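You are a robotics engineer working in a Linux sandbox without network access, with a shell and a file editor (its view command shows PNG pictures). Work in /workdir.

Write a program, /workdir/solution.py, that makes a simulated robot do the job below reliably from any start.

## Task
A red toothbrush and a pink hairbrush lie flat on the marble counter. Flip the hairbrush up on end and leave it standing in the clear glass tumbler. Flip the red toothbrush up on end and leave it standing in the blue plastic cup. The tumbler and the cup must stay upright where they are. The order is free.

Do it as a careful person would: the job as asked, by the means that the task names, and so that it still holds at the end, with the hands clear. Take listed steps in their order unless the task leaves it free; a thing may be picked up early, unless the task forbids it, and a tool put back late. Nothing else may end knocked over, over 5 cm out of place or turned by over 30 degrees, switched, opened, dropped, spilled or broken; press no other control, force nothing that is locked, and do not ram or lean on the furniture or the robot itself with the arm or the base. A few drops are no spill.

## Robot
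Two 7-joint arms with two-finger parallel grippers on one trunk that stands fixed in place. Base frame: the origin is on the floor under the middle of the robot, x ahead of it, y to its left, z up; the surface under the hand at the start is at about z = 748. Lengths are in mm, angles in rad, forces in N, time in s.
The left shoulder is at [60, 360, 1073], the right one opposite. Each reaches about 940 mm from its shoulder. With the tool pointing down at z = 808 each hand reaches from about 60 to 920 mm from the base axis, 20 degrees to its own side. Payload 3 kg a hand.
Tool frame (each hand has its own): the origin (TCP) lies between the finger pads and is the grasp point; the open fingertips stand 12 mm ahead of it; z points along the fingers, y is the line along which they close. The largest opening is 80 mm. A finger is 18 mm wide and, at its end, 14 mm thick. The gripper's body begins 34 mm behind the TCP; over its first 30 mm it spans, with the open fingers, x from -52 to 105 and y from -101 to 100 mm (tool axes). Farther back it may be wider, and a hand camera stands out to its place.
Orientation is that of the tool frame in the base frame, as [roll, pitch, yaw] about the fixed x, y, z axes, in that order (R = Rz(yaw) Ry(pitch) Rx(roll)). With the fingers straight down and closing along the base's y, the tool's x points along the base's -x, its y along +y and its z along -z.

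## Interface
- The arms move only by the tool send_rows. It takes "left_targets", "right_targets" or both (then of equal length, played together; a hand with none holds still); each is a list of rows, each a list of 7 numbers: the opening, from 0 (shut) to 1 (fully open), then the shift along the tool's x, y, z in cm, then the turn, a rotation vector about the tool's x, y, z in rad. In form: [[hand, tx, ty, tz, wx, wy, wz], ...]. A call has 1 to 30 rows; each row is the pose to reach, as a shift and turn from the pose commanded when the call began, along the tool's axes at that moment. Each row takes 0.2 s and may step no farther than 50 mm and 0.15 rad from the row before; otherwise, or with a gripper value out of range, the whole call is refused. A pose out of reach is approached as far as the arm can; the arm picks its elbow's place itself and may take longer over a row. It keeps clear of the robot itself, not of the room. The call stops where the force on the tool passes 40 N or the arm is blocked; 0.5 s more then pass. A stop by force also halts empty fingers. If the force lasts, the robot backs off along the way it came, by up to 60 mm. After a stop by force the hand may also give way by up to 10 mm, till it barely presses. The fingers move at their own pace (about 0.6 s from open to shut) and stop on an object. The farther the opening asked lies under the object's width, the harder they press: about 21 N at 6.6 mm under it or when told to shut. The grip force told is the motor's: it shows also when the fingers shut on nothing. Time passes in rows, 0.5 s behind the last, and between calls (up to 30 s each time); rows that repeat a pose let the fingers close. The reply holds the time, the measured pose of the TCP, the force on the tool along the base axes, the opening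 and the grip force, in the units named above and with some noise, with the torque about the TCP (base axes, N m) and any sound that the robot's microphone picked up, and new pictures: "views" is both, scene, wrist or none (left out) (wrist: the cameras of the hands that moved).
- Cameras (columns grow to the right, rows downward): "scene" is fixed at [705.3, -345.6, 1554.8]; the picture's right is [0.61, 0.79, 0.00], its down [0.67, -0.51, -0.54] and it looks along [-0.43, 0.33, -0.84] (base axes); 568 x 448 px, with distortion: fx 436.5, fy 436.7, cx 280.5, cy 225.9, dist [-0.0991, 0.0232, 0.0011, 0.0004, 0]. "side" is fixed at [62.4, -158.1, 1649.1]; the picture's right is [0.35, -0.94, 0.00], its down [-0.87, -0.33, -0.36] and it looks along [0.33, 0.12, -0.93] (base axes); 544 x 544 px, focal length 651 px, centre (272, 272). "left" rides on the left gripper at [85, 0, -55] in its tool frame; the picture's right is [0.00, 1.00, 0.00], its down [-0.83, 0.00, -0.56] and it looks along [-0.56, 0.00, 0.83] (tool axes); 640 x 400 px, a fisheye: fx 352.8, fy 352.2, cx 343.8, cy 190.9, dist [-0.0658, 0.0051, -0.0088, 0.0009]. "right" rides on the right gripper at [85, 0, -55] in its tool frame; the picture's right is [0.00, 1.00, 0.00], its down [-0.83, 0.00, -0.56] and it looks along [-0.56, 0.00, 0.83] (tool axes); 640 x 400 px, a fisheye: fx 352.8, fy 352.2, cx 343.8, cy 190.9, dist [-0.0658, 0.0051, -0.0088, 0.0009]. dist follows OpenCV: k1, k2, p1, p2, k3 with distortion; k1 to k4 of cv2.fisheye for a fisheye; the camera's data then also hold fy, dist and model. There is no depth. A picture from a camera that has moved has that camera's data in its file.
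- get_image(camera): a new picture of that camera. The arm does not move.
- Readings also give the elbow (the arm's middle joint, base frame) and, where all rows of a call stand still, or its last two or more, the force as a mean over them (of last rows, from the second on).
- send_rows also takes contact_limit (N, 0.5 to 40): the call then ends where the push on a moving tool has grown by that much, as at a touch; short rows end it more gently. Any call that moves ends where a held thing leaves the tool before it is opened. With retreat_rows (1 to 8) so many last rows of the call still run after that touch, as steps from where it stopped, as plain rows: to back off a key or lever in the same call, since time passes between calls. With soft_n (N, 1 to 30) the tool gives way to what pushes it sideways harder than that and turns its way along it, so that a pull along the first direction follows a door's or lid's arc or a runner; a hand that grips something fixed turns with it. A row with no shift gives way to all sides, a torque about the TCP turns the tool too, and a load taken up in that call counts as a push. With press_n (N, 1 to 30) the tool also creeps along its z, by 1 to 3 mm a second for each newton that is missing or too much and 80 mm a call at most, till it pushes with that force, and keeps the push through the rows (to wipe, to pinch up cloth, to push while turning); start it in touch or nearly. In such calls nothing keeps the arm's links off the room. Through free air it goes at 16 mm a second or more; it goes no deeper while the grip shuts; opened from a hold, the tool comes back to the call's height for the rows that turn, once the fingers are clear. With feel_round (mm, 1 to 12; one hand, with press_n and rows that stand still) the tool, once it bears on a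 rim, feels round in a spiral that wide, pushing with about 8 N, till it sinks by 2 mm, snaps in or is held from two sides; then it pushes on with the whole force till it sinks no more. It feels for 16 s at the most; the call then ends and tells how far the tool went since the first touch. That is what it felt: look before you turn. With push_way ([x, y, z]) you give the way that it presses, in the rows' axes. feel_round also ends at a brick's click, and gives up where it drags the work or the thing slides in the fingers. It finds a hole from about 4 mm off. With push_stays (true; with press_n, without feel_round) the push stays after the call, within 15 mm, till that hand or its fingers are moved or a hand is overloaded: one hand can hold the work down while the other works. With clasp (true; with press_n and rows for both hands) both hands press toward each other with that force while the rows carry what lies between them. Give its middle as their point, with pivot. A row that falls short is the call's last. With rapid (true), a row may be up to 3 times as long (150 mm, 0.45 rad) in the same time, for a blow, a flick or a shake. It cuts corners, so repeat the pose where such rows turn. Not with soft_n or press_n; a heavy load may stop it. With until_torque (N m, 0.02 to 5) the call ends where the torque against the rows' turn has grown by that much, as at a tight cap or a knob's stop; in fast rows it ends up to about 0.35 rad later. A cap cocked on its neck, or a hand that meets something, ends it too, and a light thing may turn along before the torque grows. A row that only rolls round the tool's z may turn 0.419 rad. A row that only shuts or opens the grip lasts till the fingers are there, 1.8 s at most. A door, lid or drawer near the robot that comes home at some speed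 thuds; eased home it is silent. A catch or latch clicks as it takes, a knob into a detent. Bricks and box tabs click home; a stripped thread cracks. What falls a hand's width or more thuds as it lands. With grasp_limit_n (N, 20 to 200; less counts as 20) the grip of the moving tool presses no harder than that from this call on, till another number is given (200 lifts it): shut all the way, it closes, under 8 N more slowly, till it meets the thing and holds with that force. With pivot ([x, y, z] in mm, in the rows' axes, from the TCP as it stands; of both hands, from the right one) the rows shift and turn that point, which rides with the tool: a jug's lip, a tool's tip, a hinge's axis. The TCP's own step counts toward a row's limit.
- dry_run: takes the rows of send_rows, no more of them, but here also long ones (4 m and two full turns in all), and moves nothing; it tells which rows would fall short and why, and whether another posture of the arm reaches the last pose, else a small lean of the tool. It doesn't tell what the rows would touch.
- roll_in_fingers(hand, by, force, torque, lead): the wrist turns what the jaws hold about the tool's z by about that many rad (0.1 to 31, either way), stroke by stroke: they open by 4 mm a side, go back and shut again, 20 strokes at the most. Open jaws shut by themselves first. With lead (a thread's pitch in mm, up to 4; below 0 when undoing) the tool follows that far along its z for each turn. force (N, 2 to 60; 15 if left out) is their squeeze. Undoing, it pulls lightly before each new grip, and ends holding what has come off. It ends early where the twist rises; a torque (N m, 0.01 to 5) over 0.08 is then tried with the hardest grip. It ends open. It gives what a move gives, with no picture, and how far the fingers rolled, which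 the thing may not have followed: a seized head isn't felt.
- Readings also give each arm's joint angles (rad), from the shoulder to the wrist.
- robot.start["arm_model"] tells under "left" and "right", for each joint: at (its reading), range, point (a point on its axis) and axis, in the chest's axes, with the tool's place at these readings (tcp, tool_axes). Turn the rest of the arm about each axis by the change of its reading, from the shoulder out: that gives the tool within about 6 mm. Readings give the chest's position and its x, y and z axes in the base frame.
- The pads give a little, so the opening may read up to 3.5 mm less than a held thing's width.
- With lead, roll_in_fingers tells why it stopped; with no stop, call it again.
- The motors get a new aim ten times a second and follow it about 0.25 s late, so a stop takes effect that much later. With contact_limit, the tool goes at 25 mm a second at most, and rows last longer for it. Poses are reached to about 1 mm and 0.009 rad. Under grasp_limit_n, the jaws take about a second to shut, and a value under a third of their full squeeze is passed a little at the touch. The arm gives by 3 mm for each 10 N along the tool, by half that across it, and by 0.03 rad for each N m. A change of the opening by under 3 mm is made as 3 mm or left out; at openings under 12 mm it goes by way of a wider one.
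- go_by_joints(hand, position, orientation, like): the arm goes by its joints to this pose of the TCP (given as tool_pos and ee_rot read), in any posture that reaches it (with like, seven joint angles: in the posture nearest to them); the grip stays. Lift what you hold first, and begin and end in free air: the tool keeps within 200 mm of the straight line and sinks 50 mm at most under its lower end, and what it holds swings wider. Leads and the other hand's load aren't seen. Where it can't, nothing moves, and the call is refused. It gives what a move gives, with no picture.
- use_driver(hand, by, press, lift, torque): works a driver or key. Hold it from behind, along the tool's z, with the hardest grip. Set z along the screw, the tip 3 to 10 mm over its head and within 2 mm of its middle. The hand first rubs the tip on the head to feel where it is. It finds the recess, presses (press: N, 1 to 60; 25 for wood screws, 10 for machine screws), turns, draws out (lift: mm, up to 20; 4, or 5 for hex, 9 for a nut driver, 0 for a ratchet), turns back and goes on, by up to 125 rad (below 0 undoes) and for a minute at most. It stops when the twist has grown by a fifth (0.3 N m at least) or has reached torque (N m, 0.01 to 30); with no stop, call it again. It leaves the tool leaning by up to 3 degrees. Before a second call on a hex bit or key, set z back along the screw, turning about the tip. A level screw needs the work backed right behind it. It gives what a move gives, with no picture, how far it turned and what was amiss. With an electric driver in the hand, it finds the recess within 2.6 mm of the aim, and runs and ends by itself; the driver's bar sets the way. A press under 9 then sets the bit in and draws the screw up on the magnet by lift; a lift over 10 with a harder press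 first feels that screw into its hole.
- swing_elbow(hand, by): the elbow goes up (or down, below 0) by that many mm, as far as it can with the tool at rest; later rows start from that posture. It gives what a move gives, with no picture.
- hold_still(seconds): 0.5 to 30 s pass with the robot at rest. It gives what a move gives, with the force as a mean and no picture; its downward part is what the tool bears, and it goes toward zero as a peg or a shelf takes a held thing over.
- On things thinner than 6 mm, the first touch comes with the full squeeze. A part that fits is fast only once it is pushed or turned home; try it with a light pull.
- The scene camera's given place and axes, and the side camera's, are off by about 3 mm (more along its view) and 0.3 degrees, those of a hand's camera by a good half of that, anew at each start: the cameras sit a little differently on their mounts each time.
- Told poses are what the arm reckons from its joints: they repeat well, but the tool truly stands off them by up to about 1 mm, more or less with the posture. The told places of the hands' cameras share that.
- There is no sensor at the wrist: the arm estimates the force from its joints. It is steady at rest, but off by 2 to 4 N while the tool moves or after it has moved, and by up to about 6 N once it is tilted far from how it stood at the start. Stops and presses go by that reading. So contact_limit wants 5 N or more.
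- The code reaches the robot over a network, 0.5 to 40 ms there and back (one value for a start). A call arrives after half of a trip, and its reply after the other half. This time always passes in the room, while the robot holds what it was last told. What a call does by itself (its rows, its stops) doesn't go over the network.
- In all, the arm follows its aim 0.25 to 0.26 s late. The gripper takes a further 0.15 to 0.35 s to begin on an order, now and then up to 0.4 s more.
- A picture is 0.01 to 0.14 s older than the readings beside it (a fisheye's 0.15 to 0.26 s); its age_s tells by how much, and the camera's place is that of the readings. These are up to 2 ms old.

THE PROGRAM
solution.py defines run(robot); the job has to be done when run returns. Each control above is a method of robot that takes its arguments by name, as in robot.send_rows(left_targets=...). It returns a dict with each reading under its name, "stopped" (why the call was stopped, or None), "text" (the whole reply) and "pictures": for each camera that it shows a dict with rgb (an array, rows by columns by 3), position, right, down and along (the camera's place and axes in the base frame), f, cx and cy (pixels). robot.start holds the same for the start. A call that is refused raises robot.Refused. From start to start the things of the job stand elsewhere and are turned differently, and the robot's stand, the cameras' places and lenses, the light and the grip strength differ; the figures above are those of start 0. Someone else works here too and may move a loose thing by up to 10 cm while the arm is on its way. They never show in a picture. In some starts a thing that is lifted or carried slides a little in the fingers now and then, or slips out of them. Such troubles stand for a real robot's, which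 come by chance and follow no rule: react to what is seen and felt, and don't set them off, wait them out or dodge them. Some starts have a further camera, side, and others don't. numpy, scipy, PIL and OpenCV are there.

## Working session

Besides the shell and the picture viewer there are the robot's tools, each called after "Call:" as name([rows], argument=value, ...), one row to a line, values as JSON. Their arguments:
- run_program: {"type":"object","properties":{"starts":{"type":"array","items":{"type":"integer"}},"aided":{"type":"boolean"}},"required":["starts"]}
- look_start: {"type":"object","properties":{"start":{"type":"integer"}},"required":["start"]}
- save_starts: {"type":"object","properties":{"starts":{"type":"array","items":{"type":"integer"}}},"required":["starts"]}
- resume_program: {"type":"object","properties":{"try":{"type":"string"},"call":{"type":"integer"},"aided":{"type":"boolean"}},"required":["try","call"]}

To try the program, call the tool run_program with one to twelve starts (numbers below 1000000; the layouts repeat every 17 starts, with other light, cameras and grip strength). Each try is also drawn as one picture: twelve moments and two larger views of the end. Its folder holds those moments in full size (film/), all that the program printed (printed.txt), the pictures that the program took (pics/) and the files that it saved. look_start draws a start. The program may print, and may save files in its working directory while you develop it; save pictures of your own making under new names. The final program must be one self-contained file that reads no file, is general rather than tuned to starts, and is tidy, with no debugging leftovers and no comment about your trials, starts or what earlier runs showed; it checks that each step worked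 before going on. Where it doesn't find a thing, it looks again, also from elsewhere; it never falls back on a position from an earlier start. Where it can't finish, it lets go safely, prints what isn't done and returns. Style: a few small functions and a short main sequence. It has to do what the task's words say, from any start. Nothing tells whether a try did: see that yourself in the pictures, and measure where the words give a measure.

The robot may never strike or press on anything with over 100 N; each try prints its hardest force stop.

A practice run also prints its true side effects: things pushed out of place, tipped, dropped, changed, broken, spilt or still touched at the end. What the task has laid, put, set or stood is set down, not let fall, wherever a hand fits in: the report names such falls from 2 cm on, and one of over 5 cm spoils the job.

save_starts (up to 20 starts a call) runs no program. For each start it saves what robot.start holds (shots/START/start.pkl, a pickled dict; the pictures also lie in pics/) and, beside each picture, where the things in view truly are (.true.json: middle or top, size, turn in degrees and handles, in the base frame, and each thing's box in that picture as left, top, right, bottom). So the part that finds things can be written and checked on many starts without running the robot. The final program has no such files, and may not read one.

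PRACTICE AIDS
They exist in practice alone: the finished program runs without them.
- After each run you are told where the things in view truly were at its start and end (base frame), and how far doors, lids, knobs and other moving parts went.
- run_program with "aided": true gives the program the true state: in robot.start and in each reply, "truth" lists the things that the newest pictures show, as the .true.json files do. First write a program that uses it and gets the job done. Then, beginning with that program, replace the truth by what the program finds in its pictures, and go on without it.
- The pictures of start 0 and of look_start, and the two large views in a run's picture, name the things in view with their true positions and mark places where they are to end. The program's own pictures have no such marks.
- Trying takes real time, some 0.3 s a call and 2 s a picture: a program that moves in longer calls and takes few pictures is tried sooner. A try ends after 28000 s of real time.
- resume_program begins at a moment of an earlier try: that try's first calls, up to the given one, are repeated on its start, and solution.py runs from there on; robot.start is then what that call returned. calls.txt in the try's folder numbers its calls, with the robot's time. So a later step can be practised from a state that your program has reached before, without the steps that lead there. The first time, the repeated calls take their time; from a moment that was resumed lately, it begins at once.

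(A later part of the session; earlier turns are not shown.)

```bash
cd /workdir && export OMP_NUM_THREADS=1 OPENBLAS_NUM_THREADS=1 && (python dev/simjob.py $(seq 0 2 70) > /tmp/sim_a.txt 2>&1 & python dev/simjob.py $(seq 1 2 70) > /tmp/sim_b.txt 2>&1; wait); sort -n /tmp/sim_a.txt /tmp/sim_b.txt | cut -c1-170
```

```text
0 t6 h r stand 7.2 w598 in189 n19 | t l SHIFT 5.4  | t l stand 10.9 w463 in77 n37
1 t5 t r stand 9.1 w338 in54 n22 | h r stand 7.1 w450 in115 n22
2 t5 h r stand 7.2 w330 in66 n23 | t l stand 8.7 w341 in82 n16
3 t8 t r stand 10.2 w603 in92 n40 | h r SHIFT 5.1  | h l stand 7.1 w335 in66 n13
4 t5 t r stand 11.9 w338 in128 n30 | h l stand 9.2 w335 in105 n16
5 t4 t r stand 9.6 w336 in151 n26 | h l stand 7.3 w333 in27 n22
6 t4 t r stand 10.6 w603 in190 n28 | h r stand 7.0 w449 in81 n19
7 t7 h l stand 8.6 w335 in97 n18 | t l SHIFT 6.9  | t r stand 10.1 w335 in88 n34
8 t4 h l stand 9.5 w335 in88 n21 | t l SHIFT 5.5  | t l stand 10.7 w455 in34 n37
9 t5 t r stand 9.4 w460 in44 n41 | h l stand 8.9 w335 in120 n21
10 t5 t r stand 12.9 w602 in72 n23 | h r stand 7.2 w454 in113 n25
11 t9 h l stand 8.3 w602 in56 n36 | t l SHIFT 5.7  | t r stand 9.5 w603 in123 n25
12 t3 t r stand 10.0 w453 in148 n19 | h l stand 8.3 w333 in12 n15
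13 t4 t r stand 9.1 w338 in94 n28 | h l stand 7.8 w451 in96 n30
14 t4 t l stand 10.8 w340 in69 n27 | h l stand 7.3 w449 in64 n23
15 t5 t l stand 8.9 w458 in127 n25 | h l stand 7.7 w333 in36 n28
16 t3 t r stand 10.6 w338 in66 n43 | h l stand 7.4 w331 in46 n24
17 t5 t l stand 10.6 w342 in27 n31 | h r stand 8.1 w601 in168 n34
18 t5 t l stand 10.6 w337 in42 n36 | h r stand 7.4 w450 in88 n21
19 t5 t l stand 10.1 w342 in141 n19 | h r stand 7.2 w330 in66 n23
20 t5 t r stand 9.8 w604 in87 n32 | h l stand 7.1 w335 in56 n15
21 t6 t r stand 11.9 w338 in128 n30 | h l stand 9.8 w335 in100 n15
22 t4 t r stand 9.6 w336 in151 n26 | h l stand 7.1 w333 in34 n21
23 t10 t l stand 10.8 w461 in40 n48 | h l stand 9.5 w452 in66 n29
24 t5 h l stand 8.6 w335 in97 n18 | t r SHIFT 9.7  | t r stand 12.7 w458 in126 n35
25 t4 t l stand 10.5 w458 in33 n43 | h l stand 9.4 w336 in47 n26
26 t3 t l stand 10.4 w459 in54 n42 | h l stand 9.5 w336 in80 n22
27 t5 t r stand 11.0 w602 in120 n22 | h r stand 7.2 w454 in113 n25
28 t9 h l stand 7.8 w449 in44 n33 | t l SHIFT 5.7  | t r stand 9.5 w603 in123 n25
29 t5 t r stand 10.8 w341 in137 n30 | h l stand 8.8 w336 in58 n47
30 t4 t r stand 9.1 w336 in74 n28 | h l stand 7.6 w451 in52 n28
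31 t2 t r stand 12.4 w609 in114 n34 | h l stand 7.4 w450 in96 n25
32 t5 t l stand 9.4 w458 in121 n22 | h l stand 7.7 w333 in36 n28
33 t5 t r stand 10.6 w338 in66 n43 | h l stand 7.4 w333 in49 n27
34 t7 h r stand 7.2 w598 in189 n19 | t l SHIFT 5.4  | t r stand 11.0 w602 in58 n33
35 t5 t r stand 9.1 w338 in54 n22 | h r stand 7.1 w450 in115 n22
36 t6 h r stand 7.2 w336 in110 n26 | t l stand 8.9 w337 in81 n15
37 t8 t r stand 9.1 w602 in125 n33 | h r SHIFT 5.1  | h l stand 7.1 w335 in66 n13
38 t5 t l stand 9.0 w459 in200 n22 | h l stand 12.7 w455 in54 n56
39 t5 t r stand 9.8 w336 in104 n27 | h l stand 7.6 w333 in36 n24
40 t4 t r stand 10.6 w603 in190 n28 | h r stand 7.1 w451 in86 n24
41 t4 t r stand 9.3 w458 in149 n28 | h l stand 9.6 w333 in98 n41
42 t4 h l stand 7.9 w334 in66 n24 | t l SHIFT 5.5  | t l stand 10.8 w454 in34 n42
43 t4 t r stand 9.6 w452 in54 n36 | h l stand 8.0 w336 in50 n23
44 t5 t r stand 9.2 w336 in119 n28 | h l stand 10.6 w333 in87 n22
45 t9 h l stand 8.3 w602 in56 n36 | t l SHIFT 5.7  | t r stand 9.5 w603 in123 n25
46 t2 t r stand 13.0 w338 in163 n65 | h l stand 9.1 w449 in68 n15
47 t5 t r stand 10.0 w454 in108 n26 | h l stand 8.0 w451 in37 n33
48 t4 t l stand 10.9 w341 in78 n36 | h l stand 7.2 w449 in96 n23
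49 t3 t r stand 10.7 w453 in95 n34 | h l stand 7.7 w333 in36 n28
50 t5 t r stand 9.5 w454 in112 n20 | h l stand 7.4 w333 in49 n28
51 t5 t l stand 10.2 w458 in118 n35 | h r stand 7.2 w598 in189 n19
52 t6 t r stand 9.6 w338 in30 n26 | h r stand 7.1 w450 in115 n22
53 t6 h r stand 7.1 w453 in66 n21 | t l stand 9.0 w340 in82 n21
54 t6 t r stand 10.3 w604 in88 n41 | h r stand 7.2 w332 in88 n27
55 t3 t l stand 11.5 w336 in49 n38 | h l stand 9.6 w455 in45 n19
56 t5 h l stand 8.3 w331 in-4 n22 | t l SHIFT 7.1  | t r stand 12.1 w340 in162 n45
57 t4 t r stand 10.6 w603 in190 n28 | h r stand 7.2 w449 in81 n20
58 t5 t l stand 10.3 w462 in61 n35 | h l stand 8.0 w335 in32 n21
59 t4 t r stand 8.5 w338 in105 n33 | h l stand 9.6 w334 in88 n23
60 t5 t r stand 9.8 w454 in60 n32 | h l stand 8.8 w336 in90 n19
61 t5 t r stand 11.9 w337 in91 n35 | h r stand 7.2 w454 in113 n25
62 t8 h l stand 7.9 w602 in56 n35 | t l SHIFT 5.7  | t r stand 9.5 w603 in123 n25
63 t3 t r stand 10.2 w606 in102 n23 | h l stand 8.6 w336 in65 n18
64 t5 t r stand 8.8 w337 in68 n27 | h l stand 7.8 w451 in96 n30
65 t4 t l stand 9.7 w340 in56 n30 | h l stand 7.3 w449 in61 n23
66 t5 h l stand 7.2 w331 in54 n25 | t l SHIFT 6.3  | t r stand 9.8 w602 in137 n30
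67 t3 t r stand 9.7 w603 in64 n27 | h l stand 7.3 w331 in87 n26
68 t4 t r stand 9.6 w453 in76 n17 | h r stand 7.5 w450 in132 n25
69 t5 t r stand 9.1 w338 in54 n22 | h r stand 7.1 w450 in115 n22
70 t5 t l stand 10.4 w340 in183 n19 | h r stand 7.2 w336 in120 n25
```

Call:
run_program(starts=[17,19,21,22,23,24,26,27,29,30,32,33], aided=true)

```text
start 17: the program ran to its end; ended at 143 s after 110 calls; force stops 0; side effects: none; picture: runs/019_start17/film.png
truly, at the start (base frame, mm): hairbrush middle [401.0, 42.0, 768.0], turned -18.0 degrees; tumbler top [442.0, -230.0, 760.0], turned -19.0 degrees; toothbrush middle [323.0, -176.0, 756.0], turned -66.0 degrees; beaker top [551.0, -220.0, 752.0], turned -90.0 degrees; plastic cup middle [551.0, -220.0, 798.0], turned -90.0 degrees; tumbler middle [442.0, -230.0, 794.0], turned -19.0 degrees; blue cloth middle [609.0, -434.0, 749.0], its own corners [[462.0, -579.0, 749.0], [743.0, -581.0, 749.0], [751.0, -298.0, 749.0], [470.0, -295.0, 749.0]], 100% lying open; spray bottle trigger middle [833.0, -517.0, 973.0], turned to -0.0 degrees (shut 0.0, open 20.0); soap pump bottle pump middle [897.0, -60.0, 906.0], slid to -0.0 (shut 0.0, open 13.0); nail brush middle [778.0, -542.0, 765.0], turned -88.0 degrees; top vanity drawer middle [498.0, -283.0, 653.0], slid to 0.0 (shut 0.0, open 575.0); bar of soap middle [785.0, -200.0, 772.0], turned -81.0 degrees
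truly, at the end (base frame, mm): hairbrush middle [458.0, -254.0, 865.0], turned -55.0 degrees; tumbler top [442.0, -230.0, 760.0], turned -19.0 degrees; toothbrush middle [542.0, -236.0, 838.0], turned -112.0 degrees; beaker top [551.0, -220.0, 752.0], turned -90.0 degrees
truly, parts that move: spray bottle trigger turns from 0 (shut) to 20 (open) degrees: -0 at the start, -0 to -0 on the way, -0 at the end; soap pump bottle pump slides from 0 (shut) to 13 (open) mm: -0 at the start, -0 to -0 on the way, -0 at the end; top vanity drawer slides from 0 (shut) to 575 (open) mm: 0 at the start, 0 to 0 on the way, 0 at the end; second vanity drawer slides from 0 (shut) to 575 (open) mm: 0 at the start, 0 to 0 on the way, 0 at the end; socket switch turns from -7 (shut) to 7 (open) degrees: -7 at the start, -7 to -7 on the way, -7 at the end; third vanity drawer slides from 0 (shut) to 575 (open) mm: 0 at the start, 0 to 0 on the way, 0 at the end
Done: the toothbrush stands in the plastic cup.
Done: the hairbrush stands in the tumbler.

start 19: the program ran to its end; ended at 109 s after 84 calls; force stops 0; side effects: none; picture: runs/019_start19/film.png
truly, at the start (base frame, mm): hairbrush middle [272.0, 180.0, 768.0], turned -111.0 degrees; tumbler top [474.0, 120.0, 760.0], turned -72.0 degrees; toothbrush middle [309.0, 1.0, 756.0], turned -174.0 degrees; beaker top [402.0, -215.0, 752.0], turned 29.0 degrees; tumbler middle [474.0, 120.0, 794.0], turned -72.0 degrees; plastic cup middle [402.0, -215.0, 798.0], turned 29.0 degrees; blue cloth middle [609.0, -384.0, 749.0], its own corners [[462.0, -529.0, 749.0], [743.0, -531.0, 749.0], [751.0, -248.0, 749.0], [469.0, -245.0, 749.0]], 100% lying open; lid middle [895.0, -135.0, 949.0],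 turned -80.0 degrees; bar of soap middle [785.0, -150.0, 772.0], turned -81.0 degrees; spray bottle trigger middle [833.0, -467.0, 973.0], turned to -0.0 degrees (shut 0.0, open 20.0); sponge middle [798.0, -287.0, 764.0]; soap dish middle [785.0, -150.0, 760.0], turned -85.0 degrees; toothbrush middle [875.0, -336.0, 846.0], turned 134.0 degrees; mouthwash bottle middle [895.0, -135.0, 854.0], turned -80.0 degrees; soap pump bottle pump middle [897.0, -11.0, 906.0], slid to -0.0 (shut 0.0, open 13.0); worn toothbrush middle [907.0, -373.0, 846.0], turned -46.0 degrees
truly, at the end (base frame, mm): hairbrush middle [502.0, 112.0, 865.0], turned -12.0 degrees; tumbler top [474.0, 120.0, 760.0], turned -72.0 degrees; toothbrush middle [392.0, -231.0, 838.0], turned -108.0 degrees; beaker top [402.0, -215.0, 752.0], turned 29.0 degrees; plastic cup middle [402.0, -215.0, 798.0], turned 29.0 degrees
truly, parts that move: spray bottle trigger turns from 0 (shut) to 20 (open) degrees: -0 at the start, -0 to -0 on the way, -0 at the end; soap pump bottle pump slides from 0 (shut) to 13 (open) mm: -0 at the start, -0 to -0 on the way, -0 at the end; socket switch turns from -7 (shut) to 7 (open) degrees: -7 at the start, -7 to -7 on the way, -7 at the end; tap lever turns from 0 (shut) to 40 (open) degrees: -0 at the start, -0 to -0 on the way, -0 at the end; top vanity drawer slides from 0 (shut) to 575 (open) mm: 0 at the start, 0 to 0 on the way, 0 at the end; second vanity drawer slides from 0 (shut) to 575 (open) mm: 0 at the start, 0 to 0 on the way, 0 at the end
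Done: the toothbrush stands in the plastic cup.
Done: the hairbrush stands in the tumbler.

start 21: the program ran to its end; ended at 189 s after 139 calls; force stops 0; side effects: none; picture: runs/019_start21/film.png
truly, at the start (base frame, mm): hairbrush middle [335.0, 391.0, 768.0], turned 84.0 degrees; tumbler top [296.0, -56.0, 760.0], turned 38.0 degrees; toothbrush middle [334.0, -291.0, 756.0], turned 165.0 degrees; beaker top [434.0, -102.0, 752.0], turned 39.0 degrees; spray bottle trigger middle [833.0, -467.0, 973.0], turned to -0.0 degrees (shut 0.0, open 20.0); blue cloth middle [609.0, -384.0, 749.0], its own corners [[462.0, -529.0, 749.0], [743.0, -531.0, 749.0], [751.0, -248.0, 749.0], [470.0, -245.0, 749.0]], 100% lying open; sponge middle [798.0, -287.0, 764.0]; toothbrush middle [875.0, -336.0, 846.0], turned 134.0 degrees; lid middle [895.0, -135.0, 949.0], turned -80.0 degrees; bar of soap middle [785.0, -150.0, 772.0], turned -81.0 degrees; soap dish middle [785.0, -150.0, 760.0], turned -85.0 degrees; plastic cup middle [434.0, -102.0, 798.0], turned 39.0 degrees; worn toothbrush middle [907.0, -373.0, 846.0], turned -46.0 degrees; toothbrush cup middle [890.0, -355.0, 798.0], turned -70.0 degrees; nail brush middle [778.0, -492.0, 765.0], turned -88.0 degrees; spray bottle middle [865.0, -485.0, 883.0], turned -30.0 degrees
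truly, at the end (base frame, mm): hairbrush middle [325.0, -55.0, 865.0], turned 1.0 degrees; tumbler top [296.0, -56.0, 760.0], turned 38.0 degrees; toothbrush middle [426.0, -85.0, 838.0], turned 110.0 degrees; beaker top [434.0, -102.0, 752.0], turned 39.0 degrees; socket switch middle [620.0, -535.0, 1147.0], turned to -7.0 degrees (shut -7.0, open 7.0)
truly, parts that move: spray bottle trigger turns from 0 (shut) to 20 (open) degrees: -0 at the start, -0 to -0 on the way, -0 at the end; socket switch turns from -7 (shut) to 7 (open) degrees: -7 at the start, -7 to -7 on the way, -7 at the end; soap pump bottle pump slides from 0 (shut) to 13 (open) mm: -0 at the start, -0 to -0 on the way, -0 at the end; pop-up drain stopper slides from 0 (shut) to 10 (open) mm: -0 at the start, -0 to -0 on the way, -0 at the end; top vanity drawer slides from 0 (shut) to 575 (open) mm: 0 at the start, 0 to 0 on the way, 0 at the end; second vanity drawer slides from 0 (shut) to 575 (open) mm: 0 at the start, 0 to 0 on the way, 0 at the end; third vanity drawer slides from 0 (shut) to 575 (open) mm: 0 at the start, 0 to 0 on the way, 0 at the end; towel ring turns from 0 (shut) to 100 (open) degrees: 0 at the start, 0 to 0 on the way, 0 at the end
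Setback: the toothbrush no longer lies where it did.
Setback: no free way was found for the left arm.
Done: the toothbrush stands in the plastic cup.
Done: the hairbrush stands in the tumbler.

start 22: the program ran to its end; ended at 146 s after 104 calls; force stops 0; side effects: none; picture: runs/019_start22/film.png
truly, at the start (base frame, mm): hairbrush middle [434.0, 494.0, 768.0], turned 99.0 degrees; tumbler top [273.0, 0.0, 760.0], turned -13.0 degrees; toothbrush middle [358.0, -212.0, 756.0], turned -63.0 degrees; beaker top [391.0, -53.0, 752.0], turned -17.0 degrees; lid middle [895.0, -185.0, 949.0], turned -80.0 degrees; soap pump bottle pump middle [897.0, -61.0, 906.0], slid to -0.0 (shut 0.0, open 13.0); bar of soap middle [785.0, -200.0, 772.0], turned -81.0 degrees; mouthwash bottle middle [895.0, -185.0, 854.0], turned -80.0 degrees; soap dish middle [785.0, -200.0, 760.0], turned -85.0 degrees; soap pump bottle middle [900.0, -70.0, 816.0], turned -75.0 degrees; plastic cup middle [391.0, -53.0, 798.0], turned -17.0 degrees; tumbler middle [273.0, 0.0, 794.0], turned -13.0 degrees; sponge middle [798.0, -337.0, 764.0]; toothbrush middle [875.0, -386.0, 846.0], turned 134.0 degrees; spray bottle trigger middle [833.0, -517.0, 973.0], turned to -0.0 degrees (shut 0.0, open 20.0)
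truly, at the end (base frame, mm): hairbrush middle [300.0, 11.0, 865.0], turned 18.0 degrees; tumbler top [273.0, 0.0, 760.0], turned -13.0 degrees; toothbrush middle [408.0, -47.0, 838.0], turned 19.0 degrees; beaker top [391.0, -53.0, 752.0], turned -17.0 degrees; socket switch middle [620.0, -585.0, 1147.0], turned to -7.0 degrees (shut -7.0, open 7.0)
truly, parts that move: soap pump bottle pump slides from 0 (shut) to 13 (open) mm: -0 at the start, -0 to -0 on the way, -0 at the end; spray bottle trigger turns from 0 (shut) to 20 (open) degrees: -0 at the start, -0 to -0 on the way, -0 at the end; socket switch turns from -7 (shut) to 7 (open) degrees: -7 at the start, -7 to -7 on the way, -7 at the end; top vanity drawer slides from 0 (shut) to 575 (open) mm: 0 at the start, 0 to 0 on the way, 0 at the end; second vanity drawer slides from 0 (shut) to 575 (open) mm: 0 at the start, 0 to 0 on the way, 0 at the end; third vanity drawer slides from 0 (shut) to 575 (open) mm: 0 at the start, 0 to 0 on the way, 0 at the end; pop-up drain stopper slides from 0 (shut) to 10 (open) mm: -0 at the start, -0 to -0 on the way, -0 at the end; tap lever turns from 0 (shut) to 40 (open) degrees: -0 at the start, -0 to -0 on the way, -0 at the end
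Setback: the toothbrush no longer lies where it did.
Done: the toothbrush stands in the plastic cup.
Done: the hairbrush stands in the tumbler.

start 23: the program ran to its end; ended at 104 s after 83 calls; force stops 0; side effects: none; picture: runs/019_start23/film.png
truly, at the start (base frame, mm): hairbrush middle [358.0, 277.0, 768.0], turned -52.0 degrees; tumbler top [287.0, -151.0, 760.0], turned -150.0 degrees; toothbrush middle [396.0, -167.0, 756.0], turned -100.0 degrees; beaker top [404.0, -393.0, 752.0], turned -177.0 degrees; plastic cup middle [404.0, -393.0, 798.0], turned -177.0 degrees; blue cloth middle [609.0, -384.0, 749.0], its own corners [[462.0, -529.0, 749.0], [743.0, -531.0, 749.0], [751.0, -248.0, 749.0], [469.0, -245.0, 749.0]], 100% lying open; tumbler middle [287.0, -151.0, 794.0], turned -150.0 degrees; socket switch middle [620.0, -535.0, 1147.0], turned to -7.0 degrees (shut -7.0, open 7.0); soap pump bottle pump middle [897.0, -11.0, 906.0], slid to -0.0 (shut 0.0, open 13.0); top vanity drawer middle [498.0, -233.0, 653.0], slid to 0.0 (shut 0.0, open 575.0); lid middle [895.0, -135.0, 949.0], turned -80.0 degrees; soap pump bottle middle [900.0, -20.0, 816.0], turned -75.0 degrees; spray bottle trigger middle [833.0, -467.0, 973.0], turned to -0.0 degrees (shut 0.0, open 20.0); sponge middle [798.0, -287.0, 764.0]; bar of soap middle [785.0, -150.0, 772.0], turned -81.0 degrees; nail brush middle [778.0, -492.0, 765.0], turned -88.0 degrees
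truly, at the end (base frame, mm): hairbrush middle [287.0, -180.0, 865.0], turned -87.0 degrees; tumbler top [287.0, -151.0, 760.0], turned -150.0 degrees; toothbrush middle [394.0, -395.0, 838.0], turned -121.0 degrees; beaker top [406.0, -381.0, 752.0], turned -179.0 degrees; socket switch middle [620.0, -535.0, 1147.0], turned to -7.0 degrees (shut -7.0, open 7.0); plastic cup middle [406.0, -381.0, 798.0], turned -179.0 degrees
truly, parts that move: socket switch turns from -7 (shut) to 7 (open) degrees: -7 at the start, -7 to -7 on the way, -7 at the end; soap pump bottle pump slides from 0 (shut) to 13 (open) mm: -0 at the start, -0 to -0 on the way, -0 at the end; top vanity drawer slides from 0 (shut) to 575 (open) mm: 0 at the start, 0 to 0 on the way, 0 at the end; spray bottle trigger turns from 0 (shut) to 20 (open) degrees: -0 at the start, -0 to -0 on the way, -0 at the end; second vanity drawer slides from 0 (shut) to 575 (open) mm: 0 at the start, 0 to 0 on the way, 0 at the end; third vanity drawer slides from 0 (shut) to 575 (open) mm: 0 at the start, 0 to 0 on the way, 0 at the end; pop-up drain stopper slides from 0 (shut) to 10 (open) mm: -0 at the start, -0 to -0 on the way, -0 at the end
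Done: the toothbrush stands in the plastic cup.
Done: the hairbrush stands in the tumbler.

start 24: the program ran to its end; ended at 148 s after 112 calls; force stops 0; side effects: none; picture: runs/019_start24/film.png
truly, at the start (base frame, mm): hairbrush middle [425.0, 393.0, 768.0], turned -141.0 degrees; tumbler top [458.0, -112.0, 760.0], turned 21.0 degrees; toothbrush middle [304.0, -292.0, 756.0], turned -76.0 degrees; beaker top [513.0, 0.0, 752.0], turned -22.0 degrees; tumbler middle [458.0, -112.0, 794.0], turned 21.0 degrees; plastic cup middle [513.0, 0.0, 798.0], turned -22.0 degrees; top vanity drawer middle [548.0, -233.0, 653.0], slid to 0.0 (shut 0.0, open 575.0); blue cloth middle [659.0, -384.0, 749.0], its own corners [[512.0, -529.0, 749.0], [793.0, -531.0, 749.0], [801.0, -248.0, 749.0], [520.0, -245.0, 749.0]], 100% lying open; bar of soap middle [835.0, -150.0, 772.0], turned -81.0 degrees; soap dish middle [835.0, -150.0, 760.0], turned -85.0 degrees
truly, at the end (base frame, mm): hairbrush middle [450.0, -140.0, 865.0], turned -106.0 degrees; tumbler top [458.0, -112.0, 760.0], turned 21.0 degrees; toothbrush middle [531.0, -5.0, 838.0], turned -11.0 degrees; beaker top [513.0, 0.0, 752.0], turned -22.0 degrees
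truly, parts that move: top vanity drawer slides from 0 (shut) to 575 (open) mm: 0 at the start, 0 to 0 on the way, 0 at the end; spray bottle trigger turns from 0 (shut) to 20 (open) degrees: -0 at the start, -0 to -0 on the way, -0 at the end; towel ring turns from 0 (shut) to 100 (open) degrees: 0 at the start, 0 to 0 on the way, 0 at the end; second vanity drawer slides from 0 (shut) to 575 (open) mm: 0 at the start, 0 to 0 on the way, 0 at the end; third vanity drawer slides from 0 (shut) to 575 (open) mm: 0 at the start, 0 to 0 on the way, 0 at the end; soap pump bottle pump slides from 0 (shut) to 13 (open) mm: -0 at the start, -0 to -0 on the way, -0 at the end; socket switch turns from -7 (shut) to 7 (open) degrees: -7 at the start, -7 to -7 on the way, -7 at the end
Done: the toothbrush stands in the plastic cup.
Done: the hairbrush stands in the tumbler.

start 26: the program ran to its end; ended at 104 s after 82 calls; force stops 0; side effects: none; picture: runs/019_start26/film.png
truly, at the start (base frame, mm): hairbrush middle [336.0, 467.0, 768.0], turned -53.0 degrees; tumbler top [407.0, 118.0, 760.0], turned -132.0 degrees; toothbrush middle [294.0, -202.0, 756.0], turned -11.0 degrees; beaker top [260.0, -97.0, 752.0], turned 98.0 degrees; tumbler middle [407.0, 118.0, 794.0], turned -132.0 degrees; lid middle [895.0, -135.0, 949.0], turned -80.0 degrees; bar of soap middle [785.0, -150.0, 772.0], turned -81.0 degrees; soap pump bottle pump middle [897.0, -11.0, 906.0], slid to -0.0 (shut 0.0, open 13.0); soap dish middle [785.0, -150.0, 760.0], turned -85.0 degrees; mouthwash bottle middle [895.0, -135.0, 854.0], turned -80.0 degrees; plastic cup middle [260.0, -97.0, 798.0], turned 98.0 degrees; sponge middle [798.0, -287.0, 764.0]; blue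 cloth middle [609.0, -384.0, 749.0], its own corners [[462.0, -529.0, 749.0], [743.0, -531.0, 749.0], [751.0, -248.0, 749.0], [469.0, -245.0, 749.0]], 100% lying open; soap pump bottle middle [900.0, -20.0, 816.0], turned -75.0 degrees
truly, at the end (base frame, mm): hairbrush middle [397.0, 91.0, 865.0], turned -109.0 degrees; tumbler top [407.0, 118.0, 760.0], turned -132.0 degrees; toothbrush middle [241.0, -95.0, 838.0], turned -175.0 degrees; beaker top [260.0, -97.0, 752.0], turned 98.0 degrees
truly, parts that move: soap pump bottle pump slides from 0 (shut) to 13 (open) mm: -0 at the start, -0 to -0 on the way, -0 at the end; top vanity drawer slides from 0 (shut) to 575 (open) mm: 0 at the start, 0 to 0 on the way, 0 at the end; second vanity drawer slides from 0 (shut) to 575 (open) mm: 0 at the start, 0 to 0 on the way, 0 at the end; third vanity drawer slides from 0 (shut) to 575 (open) mm: 0 at the start, 0 to 0 on the way, 0 at the end; socket switch turns from -7 (shut) to 7 (open) degrees: -7 at the start, -7 to -7 on the way, -7 at the end; towel ring turns from 0 (shut) to 100 (open) degrees: 0 at the start, 0 to 0 on the way, 0 at the end
Done: the toothbrush stands in the plastic cup.
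Done: the hairbrush stands in the tumbler.

start 27: the program ran to its end; ended at 155 s after 112 calls; force stops 0; side effects: none; picture: runs/019_start27/film.png
truly, at the start (base frame, mm): hairbrush middle [448.0, 256.0, 768.0], turned -142.0 degrees; tumbler top [434.0, 67.0, 760.0], turned -93.0 degrees; toothbrush middle [378.0, -313.0, 756.0], turned -127.0 degrees; beaker top [432.0, -158.0, 752.0], turned -72.0 degrees; plastic cup middle [432.0, -158.0, 798.0], turned -72.0 degrees; tumbler middle [434.0, 67.0, 794.0], turned -93.0 degrees; top vanity drawer middle [598.0, -333.0, 653.0], slid to 0.0 (shut 0.0, open 575.0); blue cloth middle [709.0, -484.0, 749.0], its own corners [[562.0, -629.0, 749.0], [843.0, -631.0, 749.0], [851.0, -348.0, 749.0], [569.0, -345.0, 749.0]], 100% lying open
truly, at the end (base frame, mm): hairbrush middle [407.0, 76.0, 865.0], turned 162.0 degrees; tumbler top [434.0, 67.0, 760.0], turned -93.0 degrees; toothbrush middle [428.0, -176.0, 838.0], turned -90.0 degrees; beaker top [432.0, -158.0, 752.0], turned -72.0 degrees
truly, parts that move: top vanity drawer slides from 0 (shut) to 575 (open) mm: 0 at the start, 0 to 0 on the way, 0 at the end; second vanity drawer slides from 0 (shut) to 575 (open) mm: 0 at the start, 0 to 0 on the way, 0 at the end; third vanity drawer slides from 0 (shut) to 575 (open) mm: 0 at the start, 0 to 0 on the way, 0 at the end
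Setback: the toothbrush no longer lies where it did.
Done: the toothbrush stands in the plastic cup.
Done: the hairbrush stands in the tumbler.

start 29: the program ran to its end; ended at 111 s after 86 calls; force stops 0; side effects: none; picture: runs/019_start29/film.png
truly, at the start (base frame, mm): hairbrush middle [424.0, 408.0, 768.0], turned 133.0 degrees; tumbler top [515.0, -13.0, 760.0], turned 147.0 degrees; toothbrush middle [404.0, -307.0, 756.0], turned -104.0 degrees; beaker top [494.0, -187.0, 752.0], turned -164.0 degrees; plastic cup middle [494.0, -187.0, 798.0], turned -164.0 degrees; tumbler middle [515.0, -13.0, 794.0], turned 147.0 degrees; blue cloth middle [659.0, -384.0, 749.0], its own corners [[512.0, -529.0, 749.0], [793.0, -531.0, 749.0], [801.0, -248.0, 749.0], [519.0, -245.0, 749.0]], 100% lying open; top vanity drawer middle [548.0, -233.0, 653.0], slid to 0.0 (shut 0.0, open 575.0); soap pump bottle pump middle [947.0, -11.0, 906.0], slid to -0.0 (shut 0.0, open 13.0); bar of soap middle [835.0, -150.0, 772.0], turned -81.0 degrees
truly, at the end (base frame, mm): hairbrush middle [542.0, -2.0, 865.0], turned 21.0 degrees; tumbler top [515.0, -13.0, 760.0], turned 147.0 degrees; toothbrush middle [499.0, -204.0, 838.0], turned -70.0 degrees; beaker top [494.0, -187.0, 752.0], turned -164.0 degrees; socket switch middle [670.0, -535.0, 1147.0], turned to -7.0 degrees (shut -7.0, open 7.0)
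truly, parts that move: top vanity drawer slides from 0 (shut) to 575 (open) mm: 0 at the start, 0 to 0 on the way, 0 at the end; soap pump bottle pump slides from 0 (shut) to 13 (open) mm: -0 at the start, -0 to -0 on the way, -0 at the end; socket switch turns from -7 (shut) to 7 (open) degrees: -7 at the start, -7 to -7 on the way, -7 at the end; spray bottle trigger turns from 0 (shut) to 20 (open) degrees: -0 at the start, -0 to -0 on the way, -0 at the end; second vanity drawer slides from 0 (shut) to 575 (open) mm: 0 at the start, 0 to 0 on the way, 0 at the end; third vanity drawer slides from 0 (shut) to 575 (open) mm: 0 at the start, 0 to 0 on the way, 0 at the end; towel ring turns from 0 (shut) to 100 (open) degrees: 0 at the start, 0 to 0 on the way, 0 at the end
Done: the toothbrush stands in the plastic cup.
Done: the hairbrush stands in the tumbler.

start 30: the program ran to its end; ended at 152 s after 111 calls; force stops 0; side effects: none; picture: runs/019_start30/film.png
truly, at the start (base frame, mm): hairbrush middle [499.0, 354.0, 768.0], turned 34.0 degrees; tumbler top [539.0, 95.0, 760.0], turned -2.0 degrees; toothbrush middle [445.0, -309.0, 756.0], turned -55.0 degrees; beaker top [408.0, -47.0, 752.0], turned 97.0 degrees; tumbler middle [539.0, 95.0, 794.0], turned -2.0 degrees; plastic cup middle [408.0, -47.0, 798.0], turned 97.0 degrees; blue cloth middle [709.0, -384.0, 749.0], its own corners [[562.0, -529.0, 749.0], [843.0, -531.0, 749.0], [851.0, -248.0, 749.0], [569.0, -245.0, 749.0]], 100% lying open; top vanity drawer middle [598.0, -233.0, 653.0], slid to 0.0 (shut 0.0, open 575.0); bar of soap middle [885.0, -150.0, 772.0], turned -81.0 degrees; lid middle [995.0, -135.0, 949.0], turned -80.0 degrees; spray bottle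 trigger middle [933.0, -467.0, 973.0], turned to -0.0 degrees (shut 0.0, open 20.0); soap dish middle [885.0, -150.0, 760.0], turned -85.0 degrees; sponge middle [898.0, -287.0, 764.0]
truly, at the end (base frame, mm): hairbrush middle [561.0, 113.0, 865.0], turned 37.0 degrees; tumbler top [539.0, 95.0, 760.0], turned -2.0 degrees; toothbrush middle [421.0, -59.0, 838.0], turned -34.0 degrees; beaker top [408.0, -47.0, 752.0], turned 97.0 degrees
truly, parts that move: top vanity drawer slides from 0 (shut) to 575 (open) mm: 0 at the start, 0 to 0 on the way, 0 at the end; spray bottle trigger turns from 0 (shut) to 20 (open) degrees: -0 at the start, -0 to -0 on the way, -0 at the end; second vanity drawer slides from 0 (shut) to 575 (open) mm: 0 at the start, 0 to 0 on the way, 0 at the end; third vanity drawer slides from 0 (shut) to 575 (open) mm: 0 at the start, 0 to 0 on the way, 0 at the end; socket switch turns from -7 (shut) to 7 (open) degrees: -7 at the start, -7 to -7 on the way, -7 at the end; pop-up drain stopper slides from 0 (shut) to 10 (open) mm: -0 at the start, -0 to -0 on the way, -0 at the end; tap lever turns from 0 (shut) to 40 (open) degrees: -0 at the start, -0 to -0 on the way, -0 at the end; soap pump bottle pump slides from 0 (shut) to 13 (open) mm: -0 at the start, -0 to -0 on the way, -0 at the end
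Setback: the toothbrush slipped out of the fingers.
Done: the toothbrush stands in the plastic cup.
Done: the hairbrush stands in the tumbler.

start 32: the program ran to its end; ended at 154 s after 111 calls; force stops 0; side effects: none; picture: runs/019_start32/film.png
truly, at the start (base frame, mm): hairbrush middle [522.0, 292.0, 768.0], turned 114.0 degrees; tumbler top [508.0, -31.0, 760.0], turned 160.0 degrees; toothbrush middle [583.0, -193.0, 756.0], turned 34.0 degrees; beaker top [608.0, -333.0, 752.0], turned 173.0 degrees; plastic cup middle [608.0, -333.0, 798.0], turned 173.0 degrees; tumbler middle [508.0, -31.0, 794.0], turned 160.0 degrees
truly, at the end (base frame, mm): hairbrush middle [536.0, -25.0, 865.0], turned 11.0 degrees; tumbler top [508.0, -31.0, 760.0], turned 160.0 degrees; toothbrush middle [623.0, -343.0, 838.0], turned -32.0 degrees; beaker top [608.0, -333.0, 752.0], turned 173.0 degrees
truly, parts that move: top vanity drawer slides from 0 (shut) to 575 (open) mm: 0 at the start, 0 to 0 on the way, 0 at the end; second vanity drawer slides from 0 (shut) to 575 (open) mm: 0 at the start, 0 to 0 on the way, 0 at the end; third vanity drawer slides from 0 (shut) to 575 (open) mm: 0 at the start, 0 to 0 on the way, 0 at the end; soap pump bottle pump slides from 0 (shut) to 13 (open) mm: -0 at the start, -0 to -0 on the way, -0 at the end; socket switch turns from -7 (shut) to 7 (open) degrees: -7 at the start, -7 to -7 on the way, -7 at the end; towel ring turns from 0 (shut) to 100 (open) degrees: 0 at the start, 0 to 0 on the way, 0 at the end
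Setback: the toothbrush slipped out of the fingers.
Done: the toothbrush stands in the plastic cup.
Done: the hairbrush stands in the tumbler.

start 33: the program ran to its end; ended at 105 s after 83 calls; force stops 0; side effects: none; picture: runs/019_start33/film.png
truly, at the start (base frame, mm): hairbrush middle [574.0, 280.0, 768.0], turned 88.0 degrees; tumbler top [440.0, -10.0, 760.0], turned -158.0 degrees; toothbrush middle [472.0, -399.0, 756.0], turned -58.0 degrees; beaker top [625.0, 0.0, 752.0], turned 147.0 degrees; plastic cup middle [625.0, 0.0, 798.0], turned 147.0 degrees; tumbler middle [440.0, -10.0, 794.0], turned -158.0 degrees; top vanity drawer middle [698.0, -233.0, 653.0], slid to 0.0 (shut 0.0, open 575.0); blue cloth middle [809.0, -384.0, 749.0], its own corners [[662.0, -529.0, 749.0], [943.0, -531.0, 749.0], [951.0, -248.0, 749.0], [670.0, -245.0, 749.0]], 100% lying open
truly, at the end (base frame, mm): hairbrush middle [464.0, 6.0, 865.0], turned 36.0 degrees; toothbrush middle [617.0, 16.0, 838.0], turned 104.0 degrees; beaker top [625.0, 0.0, 752.0], turned 147.0 degrees
truly, parts that move: top vanity drawer slides from 0 (shut) to 575 (open) mm: 0 at the start, 0 to 0 on the way, 0 at the end; second vanity drawer slides from 0 (shut) to 575 (open) mm: 0 at the start, 0 to 0 on the way, 0 at the end; third vanity drawer slides from 0 (shut) to 575 (open) mm: 0 at the start, 0 to 0 on the way, 0 at the end; pop-up drain stopper slides from 0 (shut) to 10 (open) mm: -0 at the start, -0 to -0 on the way, -0 at the end
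Done: the toothbrush stands in the plastic cup.
Done: the hairbrush stands in the tumbler.
```

```bash
cd /workdir && for s in 23 21; do echo == $s; grep -v '  survey' runs/019_start$s/trace.txt | cut -c1-170; done
```

```text
== 23
   4.3 SURVEY missing [] cpu 4.7
   4.3 PLAN toothbrush right stand cost 10.7 d 144 tilt 28 side 1 toward -126 cpu 1.1
  18.8  watcher at [ -3. 526. 444.] cpu 0.1
  18.8    aim m0.91 s0.9 d3 err [ 2. -1.  0.  0. -1.  0.]
  21.0    aim m0.84 s1.0 d2 err [2. 0. 0. 1. 0. 0.]
  25.6  pick None w 7.1
  32.7    insert plast OK n1 m0.76 s1.0 e0.19 [ 405. -383.  748.]  d12 err [ 1. 10.]
  32.7    held m0.71 s0.7 e0.19 butt [ 0.1 -5.1 -0.9] deg [-2.7  0.   1.9] err [  3.   7.   1.  -9. -12.  -0.]
  38.3    insert plast OK n1 m0.76 s1.0 e0.14 [ 404. -388.  748.]  d5 err [-0.  5.]
  38.3    held m0.71 s1.0 e0.11 butt [  5.3  10.6 -13.4] deg [ 4.9 -5.1 -3.2] err [  2. -12.   5.  -8.  -8.   4.]
  42.1  insert True w 7.1
  47.9    let_go tooth OK n1 m0.72 s1.0 e0.43 [ 417. -362.  754.] [-0.26 -0.4   0.88] d22 err [  6.   2.   5.  -9. -13.  -5.]
  54.9 SURVEY missing [] cpu 2.2
  54.9 PLAN hairbrush right stand cost 6.8 d 168 tilt -0 side 1 toward -90 cpu 2.7
  71.4  watcher at [345. 193. 366.] cpu 0.2
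  71.4    aim m0.90 s1.0 d4 err [ 3. -0.  0.  0. -2.  0.]
  73.2    aim m0.90 s1.0 d1 err [ 3. -1.  0.  2. -2.  0.]
  78.6  pick None w 67.3
  83.6    insert tumbl OK n1 m0.26 s1.0 e0.00 [ 289. -154.  748.]  d4 err [ 2. -3.]
  83.6    held m0.67 s0.7 e0.21 butt [-0.1 -1.3  1.4] deg [1.2 0.6 0.3] err [  3.  10.   1.  -2. -30.  -1.]
  88.5    insert tumbl OK n1 m0.23 s0.9 e-0.01 [ 289. -154.  748.]  d4 err [ 2. -3.]
  88.5    held m0.69 s0.6 e0.20 butt [-0.3 -1.3  5.2] deg [0.4 1.4 0.3] err [  1.  16.   3.  -3. -30.  -2.]
  91.1    stopped send_rows stopped in row 2 (right hand): the force on the tool changed by as much as was asked; the commanded pose now lies on the row's line, as far al
  92.5  insert True w 67.3
  98.1    let_go hairb OK n1 m0.83 s1.0 e0.67 [ 284. -126.  765.] [ 0.03 -0.54  0.84] d33 err [  2.   4.   6.  -0. -22.  -9.]
 104.2 SURVEY missing [] cpu 0.5
 104.2 Done: the toothbrush stands in the plastic cup.
 104.2 Done: the hairbrush stands in the tumbler.
== 21
   3.9 SURVEY missing [] cpu 4.3
   3.9 PLAN toothbrush left stand cost 11.6 d 147 tilt 6 side -1 toward -126 cpu 3.5
  25.4  watcher at [ 156. -279.  480.] cpu 0.1
  25.4    aim m0.92 s0.6 d6 err [ 3. -2.  0.  3. -0.  0.]
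  27.6    aim m0.16 s0.7 d25 err [-26.  69.   0. -13. 143.   0.]
  27.6 Setback: the toothbrush no longer lies where it did.
  33.8    let_go tooth OK n9 m0.90 s0.6 e0.31 [ 442. -383.  753.] [-1.   -0.02  0.  ] d120 err [ 3. -2.  0.  3.  1.  0.]
  45.4 SURVEY missing [] cpu 0.7
  45.4 PLAN hairbrush left stand cost 9.1 d 170 tilt 8 side 1 toward 0 cpu 1.3
  57.1  watcher at [ 152. -252.  310.] cpu 0.3
  57.1    aim m0.90 s1.0 d2 err [-0.  2.  0.  2.  2.  0.]
  59.1    aim m0.80 s1.0 d1 err [-0.  4.  0.  3.  3.  0.]
  64.6  pick None w 67.1
  70.3    insert tumbl OK n1 m0.24 s1.0 e-0.00 [296. -55. 748.]  d2 err [0. 1.]
  70.3    held m0.65 s0.9 e0.37 butt [-0.4  0.2  1.2] deg [-0.6  0.2  0. ] err [-9. -1.  2. 28. -0. -0.]
  76.2    insert tumbl OK n1 m0.23 s0.9 e-0.01 [296. -55. 748.]  d2 err [0. 1.]
  76.2    held m0.66 s0.9 e0.40 butt [0.7 0.9 0.2] deg [-0.6 -0.2 -0.3] err [-7.  1.  2. 26. -0. -1.]
  80.5  insert True w 67.1
  86.3    let_go hairb OK n1 m0.75 s1.0 e0.72 [269. -57. 766.] [0.57 0.01 0.82] d27 err [ -5.   2.   7.  25.  -3. -11.]
  94.5 SURVEY missing [] cpu 0.7
  94.5 PLAN toothbrush left shift cost 13.5 d 16 tilt 28 side -1 toward -179 cpu 2.0
  99.5 Setback: no free way was found for the left arm.
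 102.8 SURVEY missing [] cpu 0.6
 102.8 PLAN toothbrush right shift cost 8.3 d 25 tilt -0 side 1 toward 130 cpu 2.6
 111.9    aim m0.95 s0.7 d3 err [ 1.  2.  0.  1. -1.  0.]
 114.1    aim m0.97 s0.7 d3 err [3. 2. 0. 3. 1. 0.]
 118.8  pick None w 13.3
 124.0  shift None w 13.3
 129.8    let_go tooth OK n2 m0.89 s1.0 e0.36 [ 444. -457.  753.] [-0.64  0.77  0.  ] d1 err [-0. -1.  0.  0. -0.  0.]
 135.6 SURVEY missing [] cpu 0.7
 135.6 PLAN toothbrush right stand cost 12.4 d 141 tilt 15 side 1 toward 108 cpu 1.9
 149.6  watcher at [145. 257. 318.] cpu 0.2
 149.6    aim m0.94 s1.0 d3 err [ 2. -1.  0.  2. -1.  0.]
 151.8    aim m0.93 s1.0 d1 err [ 3. -2.  0.  3. -2.  0.]
 156.5  pick None w 7.0
 158.8    refused go_by_joints it found no way there; nothing moved
 164.9    insert plast OK n1 m0.83 s1.0 e0.38 [436. -99. 748.]  d4 err [2. 3.]
 164.9    held m0.67 s1.0 e0.51 butt [ 0.2 -0.9 -7.9] deg [-1.  -2.7  0.2] err [ 4. -7. -2. -6. 14. -2.]
 170.4    insert plast OK n1 m0.86 s1.0 e0.32 [436. -99. 748.]  d4 err [2. 3.]
 170.4    held m0.57 s0.9 e0.34 butt [ 0.8 -1.   0.4] deg [-0.7  0.6  0.3] err [ 4. -7. -1. -5. 15. -3.]
 174.3  insert True w 6.6
 180.3    let_go tooth OK n1 m0.73 s1.0 e0.49 [ 437. -120.  754.] [-0.14  0.43  0.89] d20 err [-1. -0.  4. -3. 11. -2.]
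 188.9 SURVEY missing [] cpu 0.5
 188.9 Done: the toothbrush stands in the plastic cup.
 188.9 Done: the hairbrush stands in the tumbler.
```

```bash
cd /workdir && grep -hE "held|aim|stopped|refused|posture off" runs/019_*/trace.txt | cut -c1-150 | awk '/held/ || /stopped|refused|posture/' | head -90
```

```text
  34.1    held m0.69 s1.0 e0.28 butt [ 1.1  0.3 -1. ] deg [-2.1 -0.5 -0.1] err [ -3.   6.   2.  16. -23.   0.]
  39.1    held m0.69 s1.0 e0.22 butt [ 0.5 -1.6 -2.1] deg [ 1.3 -1.6  0.8] err [ -3.   4.   2.  16. -20.  -0.]
 116.4    held m0.75 s1.0 e0.62 butt [-0.2  1.1  1.4] deg [ 1.   0.6 -0.4] err [  4.   7.   1.  -4. -13.  -0.]
 121.7    held m0.49 s1.0 e0.28 butt [ 1.7 -1.9  5.7] deg [-0.3  2.8  0.7] err [  4.  12.   3.  -5. -16.  -0.]
  31.6    held m0.72 s1.0 e0.36 butt [-1.3 -0.4 -4.9] deg [-0.5 -2.4  0.2] err [ -7.  17.   4.  27. -14.   5.]
  36.7    held m0.77 s0.8 e0.42 butt [-0.6 -1.6  1.4] deg [-1.   0.2  0.6] err [ -7.  17.   5.  26. -14.   3.]
  39.3    stopped send_rows stopped in row 3 (right hand): the force on the tool changed by as much as was asked; the commanded pose now lies on the r
  80.0    refused go_by_joints it found no way there; nothing moved
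  83.9    held m0.71 s1.0 e0.51 butt [-2.7 -0.7 -3.7] deg [-0.3 -1.6  0.4] err [ 4.  6. -2. -4. -9. -3.]
  89.3    held m0.61 s1.0 e0.37 butt [ 0.3 -0.3 -1.7] deg [ 0.7 -1.4  0.2] err [ 1.  4. -1.  1. -7. -2.]
  70.3    held m0.65 s0.9 e0.37 butt [-0.4  0.2  1.2] deg [-0.6  0.2  0. ] err [-9. -1.  2. 28. -0. -0.]
  76.2    held m0.66 s0.9 e0.40 butt [0.7 0.9 0.2] deg [-0.6 -0.2 -0.3] err [-7.  1.  2. 26. -0. -1.]
 158.8    refused go_by_joints it found no way there; nothing moved
 164.9    held m0.67 s1.0 e0.51 butt [ 0.2 -0.9 -7.9] deg [-1.  -2.7  0.2] err [ 4. -7. -2. -6. 14. -2.]
 170.4    held m0.57 s0.9 e0.34 butt [ 0.8 -1.   0.4] deg [-0.7  0.6  0.3] err [ 4. -7. -1. -5. 15. -3.]
  70.2    held m0.62 s1.0 e0.34 butt [-0.3 -0.4 -0.4] deg [ 0.4 -0.4  0.2] err [-9. -2.  0. 14.  4. -1.]
  75.5    held m0.62 s0.9 e0.29 butt [0.4 0.2 0.2] deg [-0.2  0.3 -0.1] err [-8. -3.  1. 13.  5. -1.]
 122.3    held m0.52 s1.0 e0.23 butt [2.6 1.9 4.2] deg [ 4.8  0.7 -0.4] err [-11.  -1.   5.  27.   8.   3.]
 128.3    held m0.51 s1.0 e0.25 butt [ 0.3 -0.1 -0.5] deg [ 1.3 -0.5 -0. ] err [-10.   0.   5.  24.   5.   2.]
  32.7    held m0.71 s0.7 e0.19 butt [ 0.1 -5.1 -0.9] deg [-2.7  0.   1.9] err [  3.   7.   1.  -9. -12.  -0.]
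  38.3    held m0.71 s1.0 e0.11 butt [  5.3  10.6 -13.4] deg [ 4.9 -5.1 -3.2] err [  2. -12.   5.  -8.  -8.   4.]
  83.6    held m0.67 s0.7 e0.21 butt [-0.1 -1.3  1.4] deg [1.2 0.6 0.3] err [  3.  10.   1.  -2. -30.  -1.]
  88.5    held m0.69 s0.6 e0.20 butt [-0.3 -1.3  5.2] deg [0.4 1.4 0.3] err [  1.  16.   3.  -3. -30.  -2.]
  91.1    stopped send_rows stopped in row 2 (right hand): the force on the tool changed by as much as was asked; the commanded pose now lies on the r
  33.1    held m0.79 s0.9 e0.46 butt [-1.  -1.5  0.9] deg [-1.7 -0.3  0.6] err [  4.   8.  -0. -10. -24.  -2.]
  38.1    held m0.68 s1.0 e0.38 butt [-0.4 -1.   1.1] deg [-2.   0.3  0.4] err [  1.  10.  -0.  -7. -26.  -4.]
 123.8    held m0.67 s1.0 e0.45 butt [ 1.1  0.2 -2.2] deg [ 0.3 -0.5 -0. ] err [-3.  3.  3. 14. -2.  2.]
 129.2    held m0.61 s1.0 e0.37 butt [ 1.7 -1.   0.3] deg [-0.3  0.2  0.5] err [-5.  2.  5. 16. -1.  3.]
  33.8    held m0.77 s1.0 e0.44 butt [-1.9  0.4 -0.8] deg [ 0.4  0.7 -0.1] err [  9.  -1.  -1. -14.  -0.  -2.]
  39.0    held m0.71 s1.0 e0.33 butt [-1.3  1.5  2. ] deg [ 0.5  0.9 -0.7] err [ 10.  -2.  -2. -15.   1.  -4.]
  83.2    held m0.76 s0.9 e0.41 butt [  0.2  -1.  -12.2] deg [-3.8 -4.1  0. ] err [  0.   6.  -0. -10. -28.   0.]
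  88.5    held m0.77 s1.0 e0.46 butt [0.  0.5 1. ] deg [ 0.5  0.7 -0.1] err [  0.   6.   1.  -7. -30.  -3.]
  74.1    held m0.66 s0.8 e0.21 butt [-0.6 -0.   5.1] deg [0.9 2.  0.3] err [  3.  11.   3.  -2. -16.   1.]
  79.5    held m0.58 s0.8 e0.13 butt [ 0.5  0.3 -5.8] deg [ 1.  -2.7  0.1] err [  4.   6.   3.  -2. -13.   2.]
 132.3    held m0.71 s1.0 e0.37 butt [ 1.4 -0.2 -1.7] deg [-1.  -0.8  0.2] err [  5.  -4.   2. -28.  11.   1.]
 137.5    held m0.61 s1.0 e0.26 butt [-0.6  0.8  1.2] deg [-1.4  0.3 -0.2] err [  5.  -4.   3. -25.   9.  -1.]
  37.9    held m0.66 s0.9 e0.29 butt [ 2.4  0.6 -1.7] deg [ 0.6 -0.6 -0.1] err [  0.   7.   4.   4. -15.   3.]
  43.2    held m0.53 s0.9 e0.17 butt [ 1.6  0.3 -0.7] deg [0.9 0.3 0.1] err [  1.   6.   5.   4. -16.   4.]
  88.1    held m0.59 s1.0 e0.35 butt [ 1.9 -1.4  1.7] deg [-0.3  0.1  0.4] err [-7. -3.  1. 27.  8. -1.]
  93.3    held m0.66 s1.0 e0.40 butt [ 2. -1. -3.] deg [-0.  -1.4  0.3] err [-4. -3.  4. 25.  7.  1.]
  28.5    stopped send_rows stopped in row 6 (right hand): the held thing left the tool; the commanded pose is now the measured one
  76.1    held m0.57 s1.0 e0.34 butt [-0.2 -0.   1.5] deg [-0.3  0.3  0.1] err [-4.  4.  2.  9. -7.  1.]
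  81.5    held m0.54 s0.9 e0.26 butt [ 3.1 -0.5 -2. ] deg [-0.7 -1.5  0.3] err [-3.  4.  5.  9. -7.  4.]
 129.9    held m0.64 s0.9 e0.30 butt [-0.9 -0.4 -0.6] deg [-1.1 -0.2  0.1] err [-5. -4.  3. 25. 17.  1.]
 135.1    held m0.67 s0.9 e0.31 butt [-0.5 -0.  -0.1] deg [-3.1 -0.1 -0.1] err [-4. -5.  2. 23. 18. -1.]
  29.5    stopped send_rows stopped in row 5 (left hand): the held thing left the tool; the commanded pose is now the measured one
  76.7    held m0.76 s1.0 e0.62 butt [ 2.3  2.8 -1.8] deg [ 1.2  0.2 -0.9] err [ -7.   9.  -4.  12. -10.  -5.]
  82.2    held m0.66 s1.0 e0.48 butt [ 0.3 -0.4  0.2] deg [-0.8  0.7  0. ] err [ -6.  10.  -3.  12. -12.  -5.]
 129.4    held m0.54 s1.0 e0.32 butt [  2.2   1.6 -14.9] deg [ 1.2 -4.4 -0.4] err [ -4. -13.   1.  27.  13.   3.]
 135.6    held m0.59 s0.9 e0.37 butt [-1.1  2.5 -4.1] deg [ 2.6 -1.8 -0.7] err [ -2. -10.   0.  25.  13.  -1.]
  33.1    held m0.75 s1.0 e0.52 butt [ 1.1 -0.3  1.4] deg [0.  1.5 0. ] err [ 4. -7. -1. -4. 16. -3.]
  38.4    held m0.73 s1.0 e0.43 butt [ 1.3 -1.1  1. ] deg [0.4 0.5 0.5] err [ 6. -9.  1. -8. 17. -1.]
  50.3    posture off [-0.13 -0.    0.13  0.    0.02  0.   -0.01]
  82.0    held m0.57 s0.9 e0.29 butt [-0.6  0.9  4.3] deg [-3.1  1.  -0.4] err [-11.  -5.   1.  25.  15.  -1.]
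  87.1    held m0.65 s0.9 e0.40 butt [-0.3 -0.4 -2.7] deg [-2.9 -1.4  0. ] err [-9. -4.  1. 23. 13. -2.]
```

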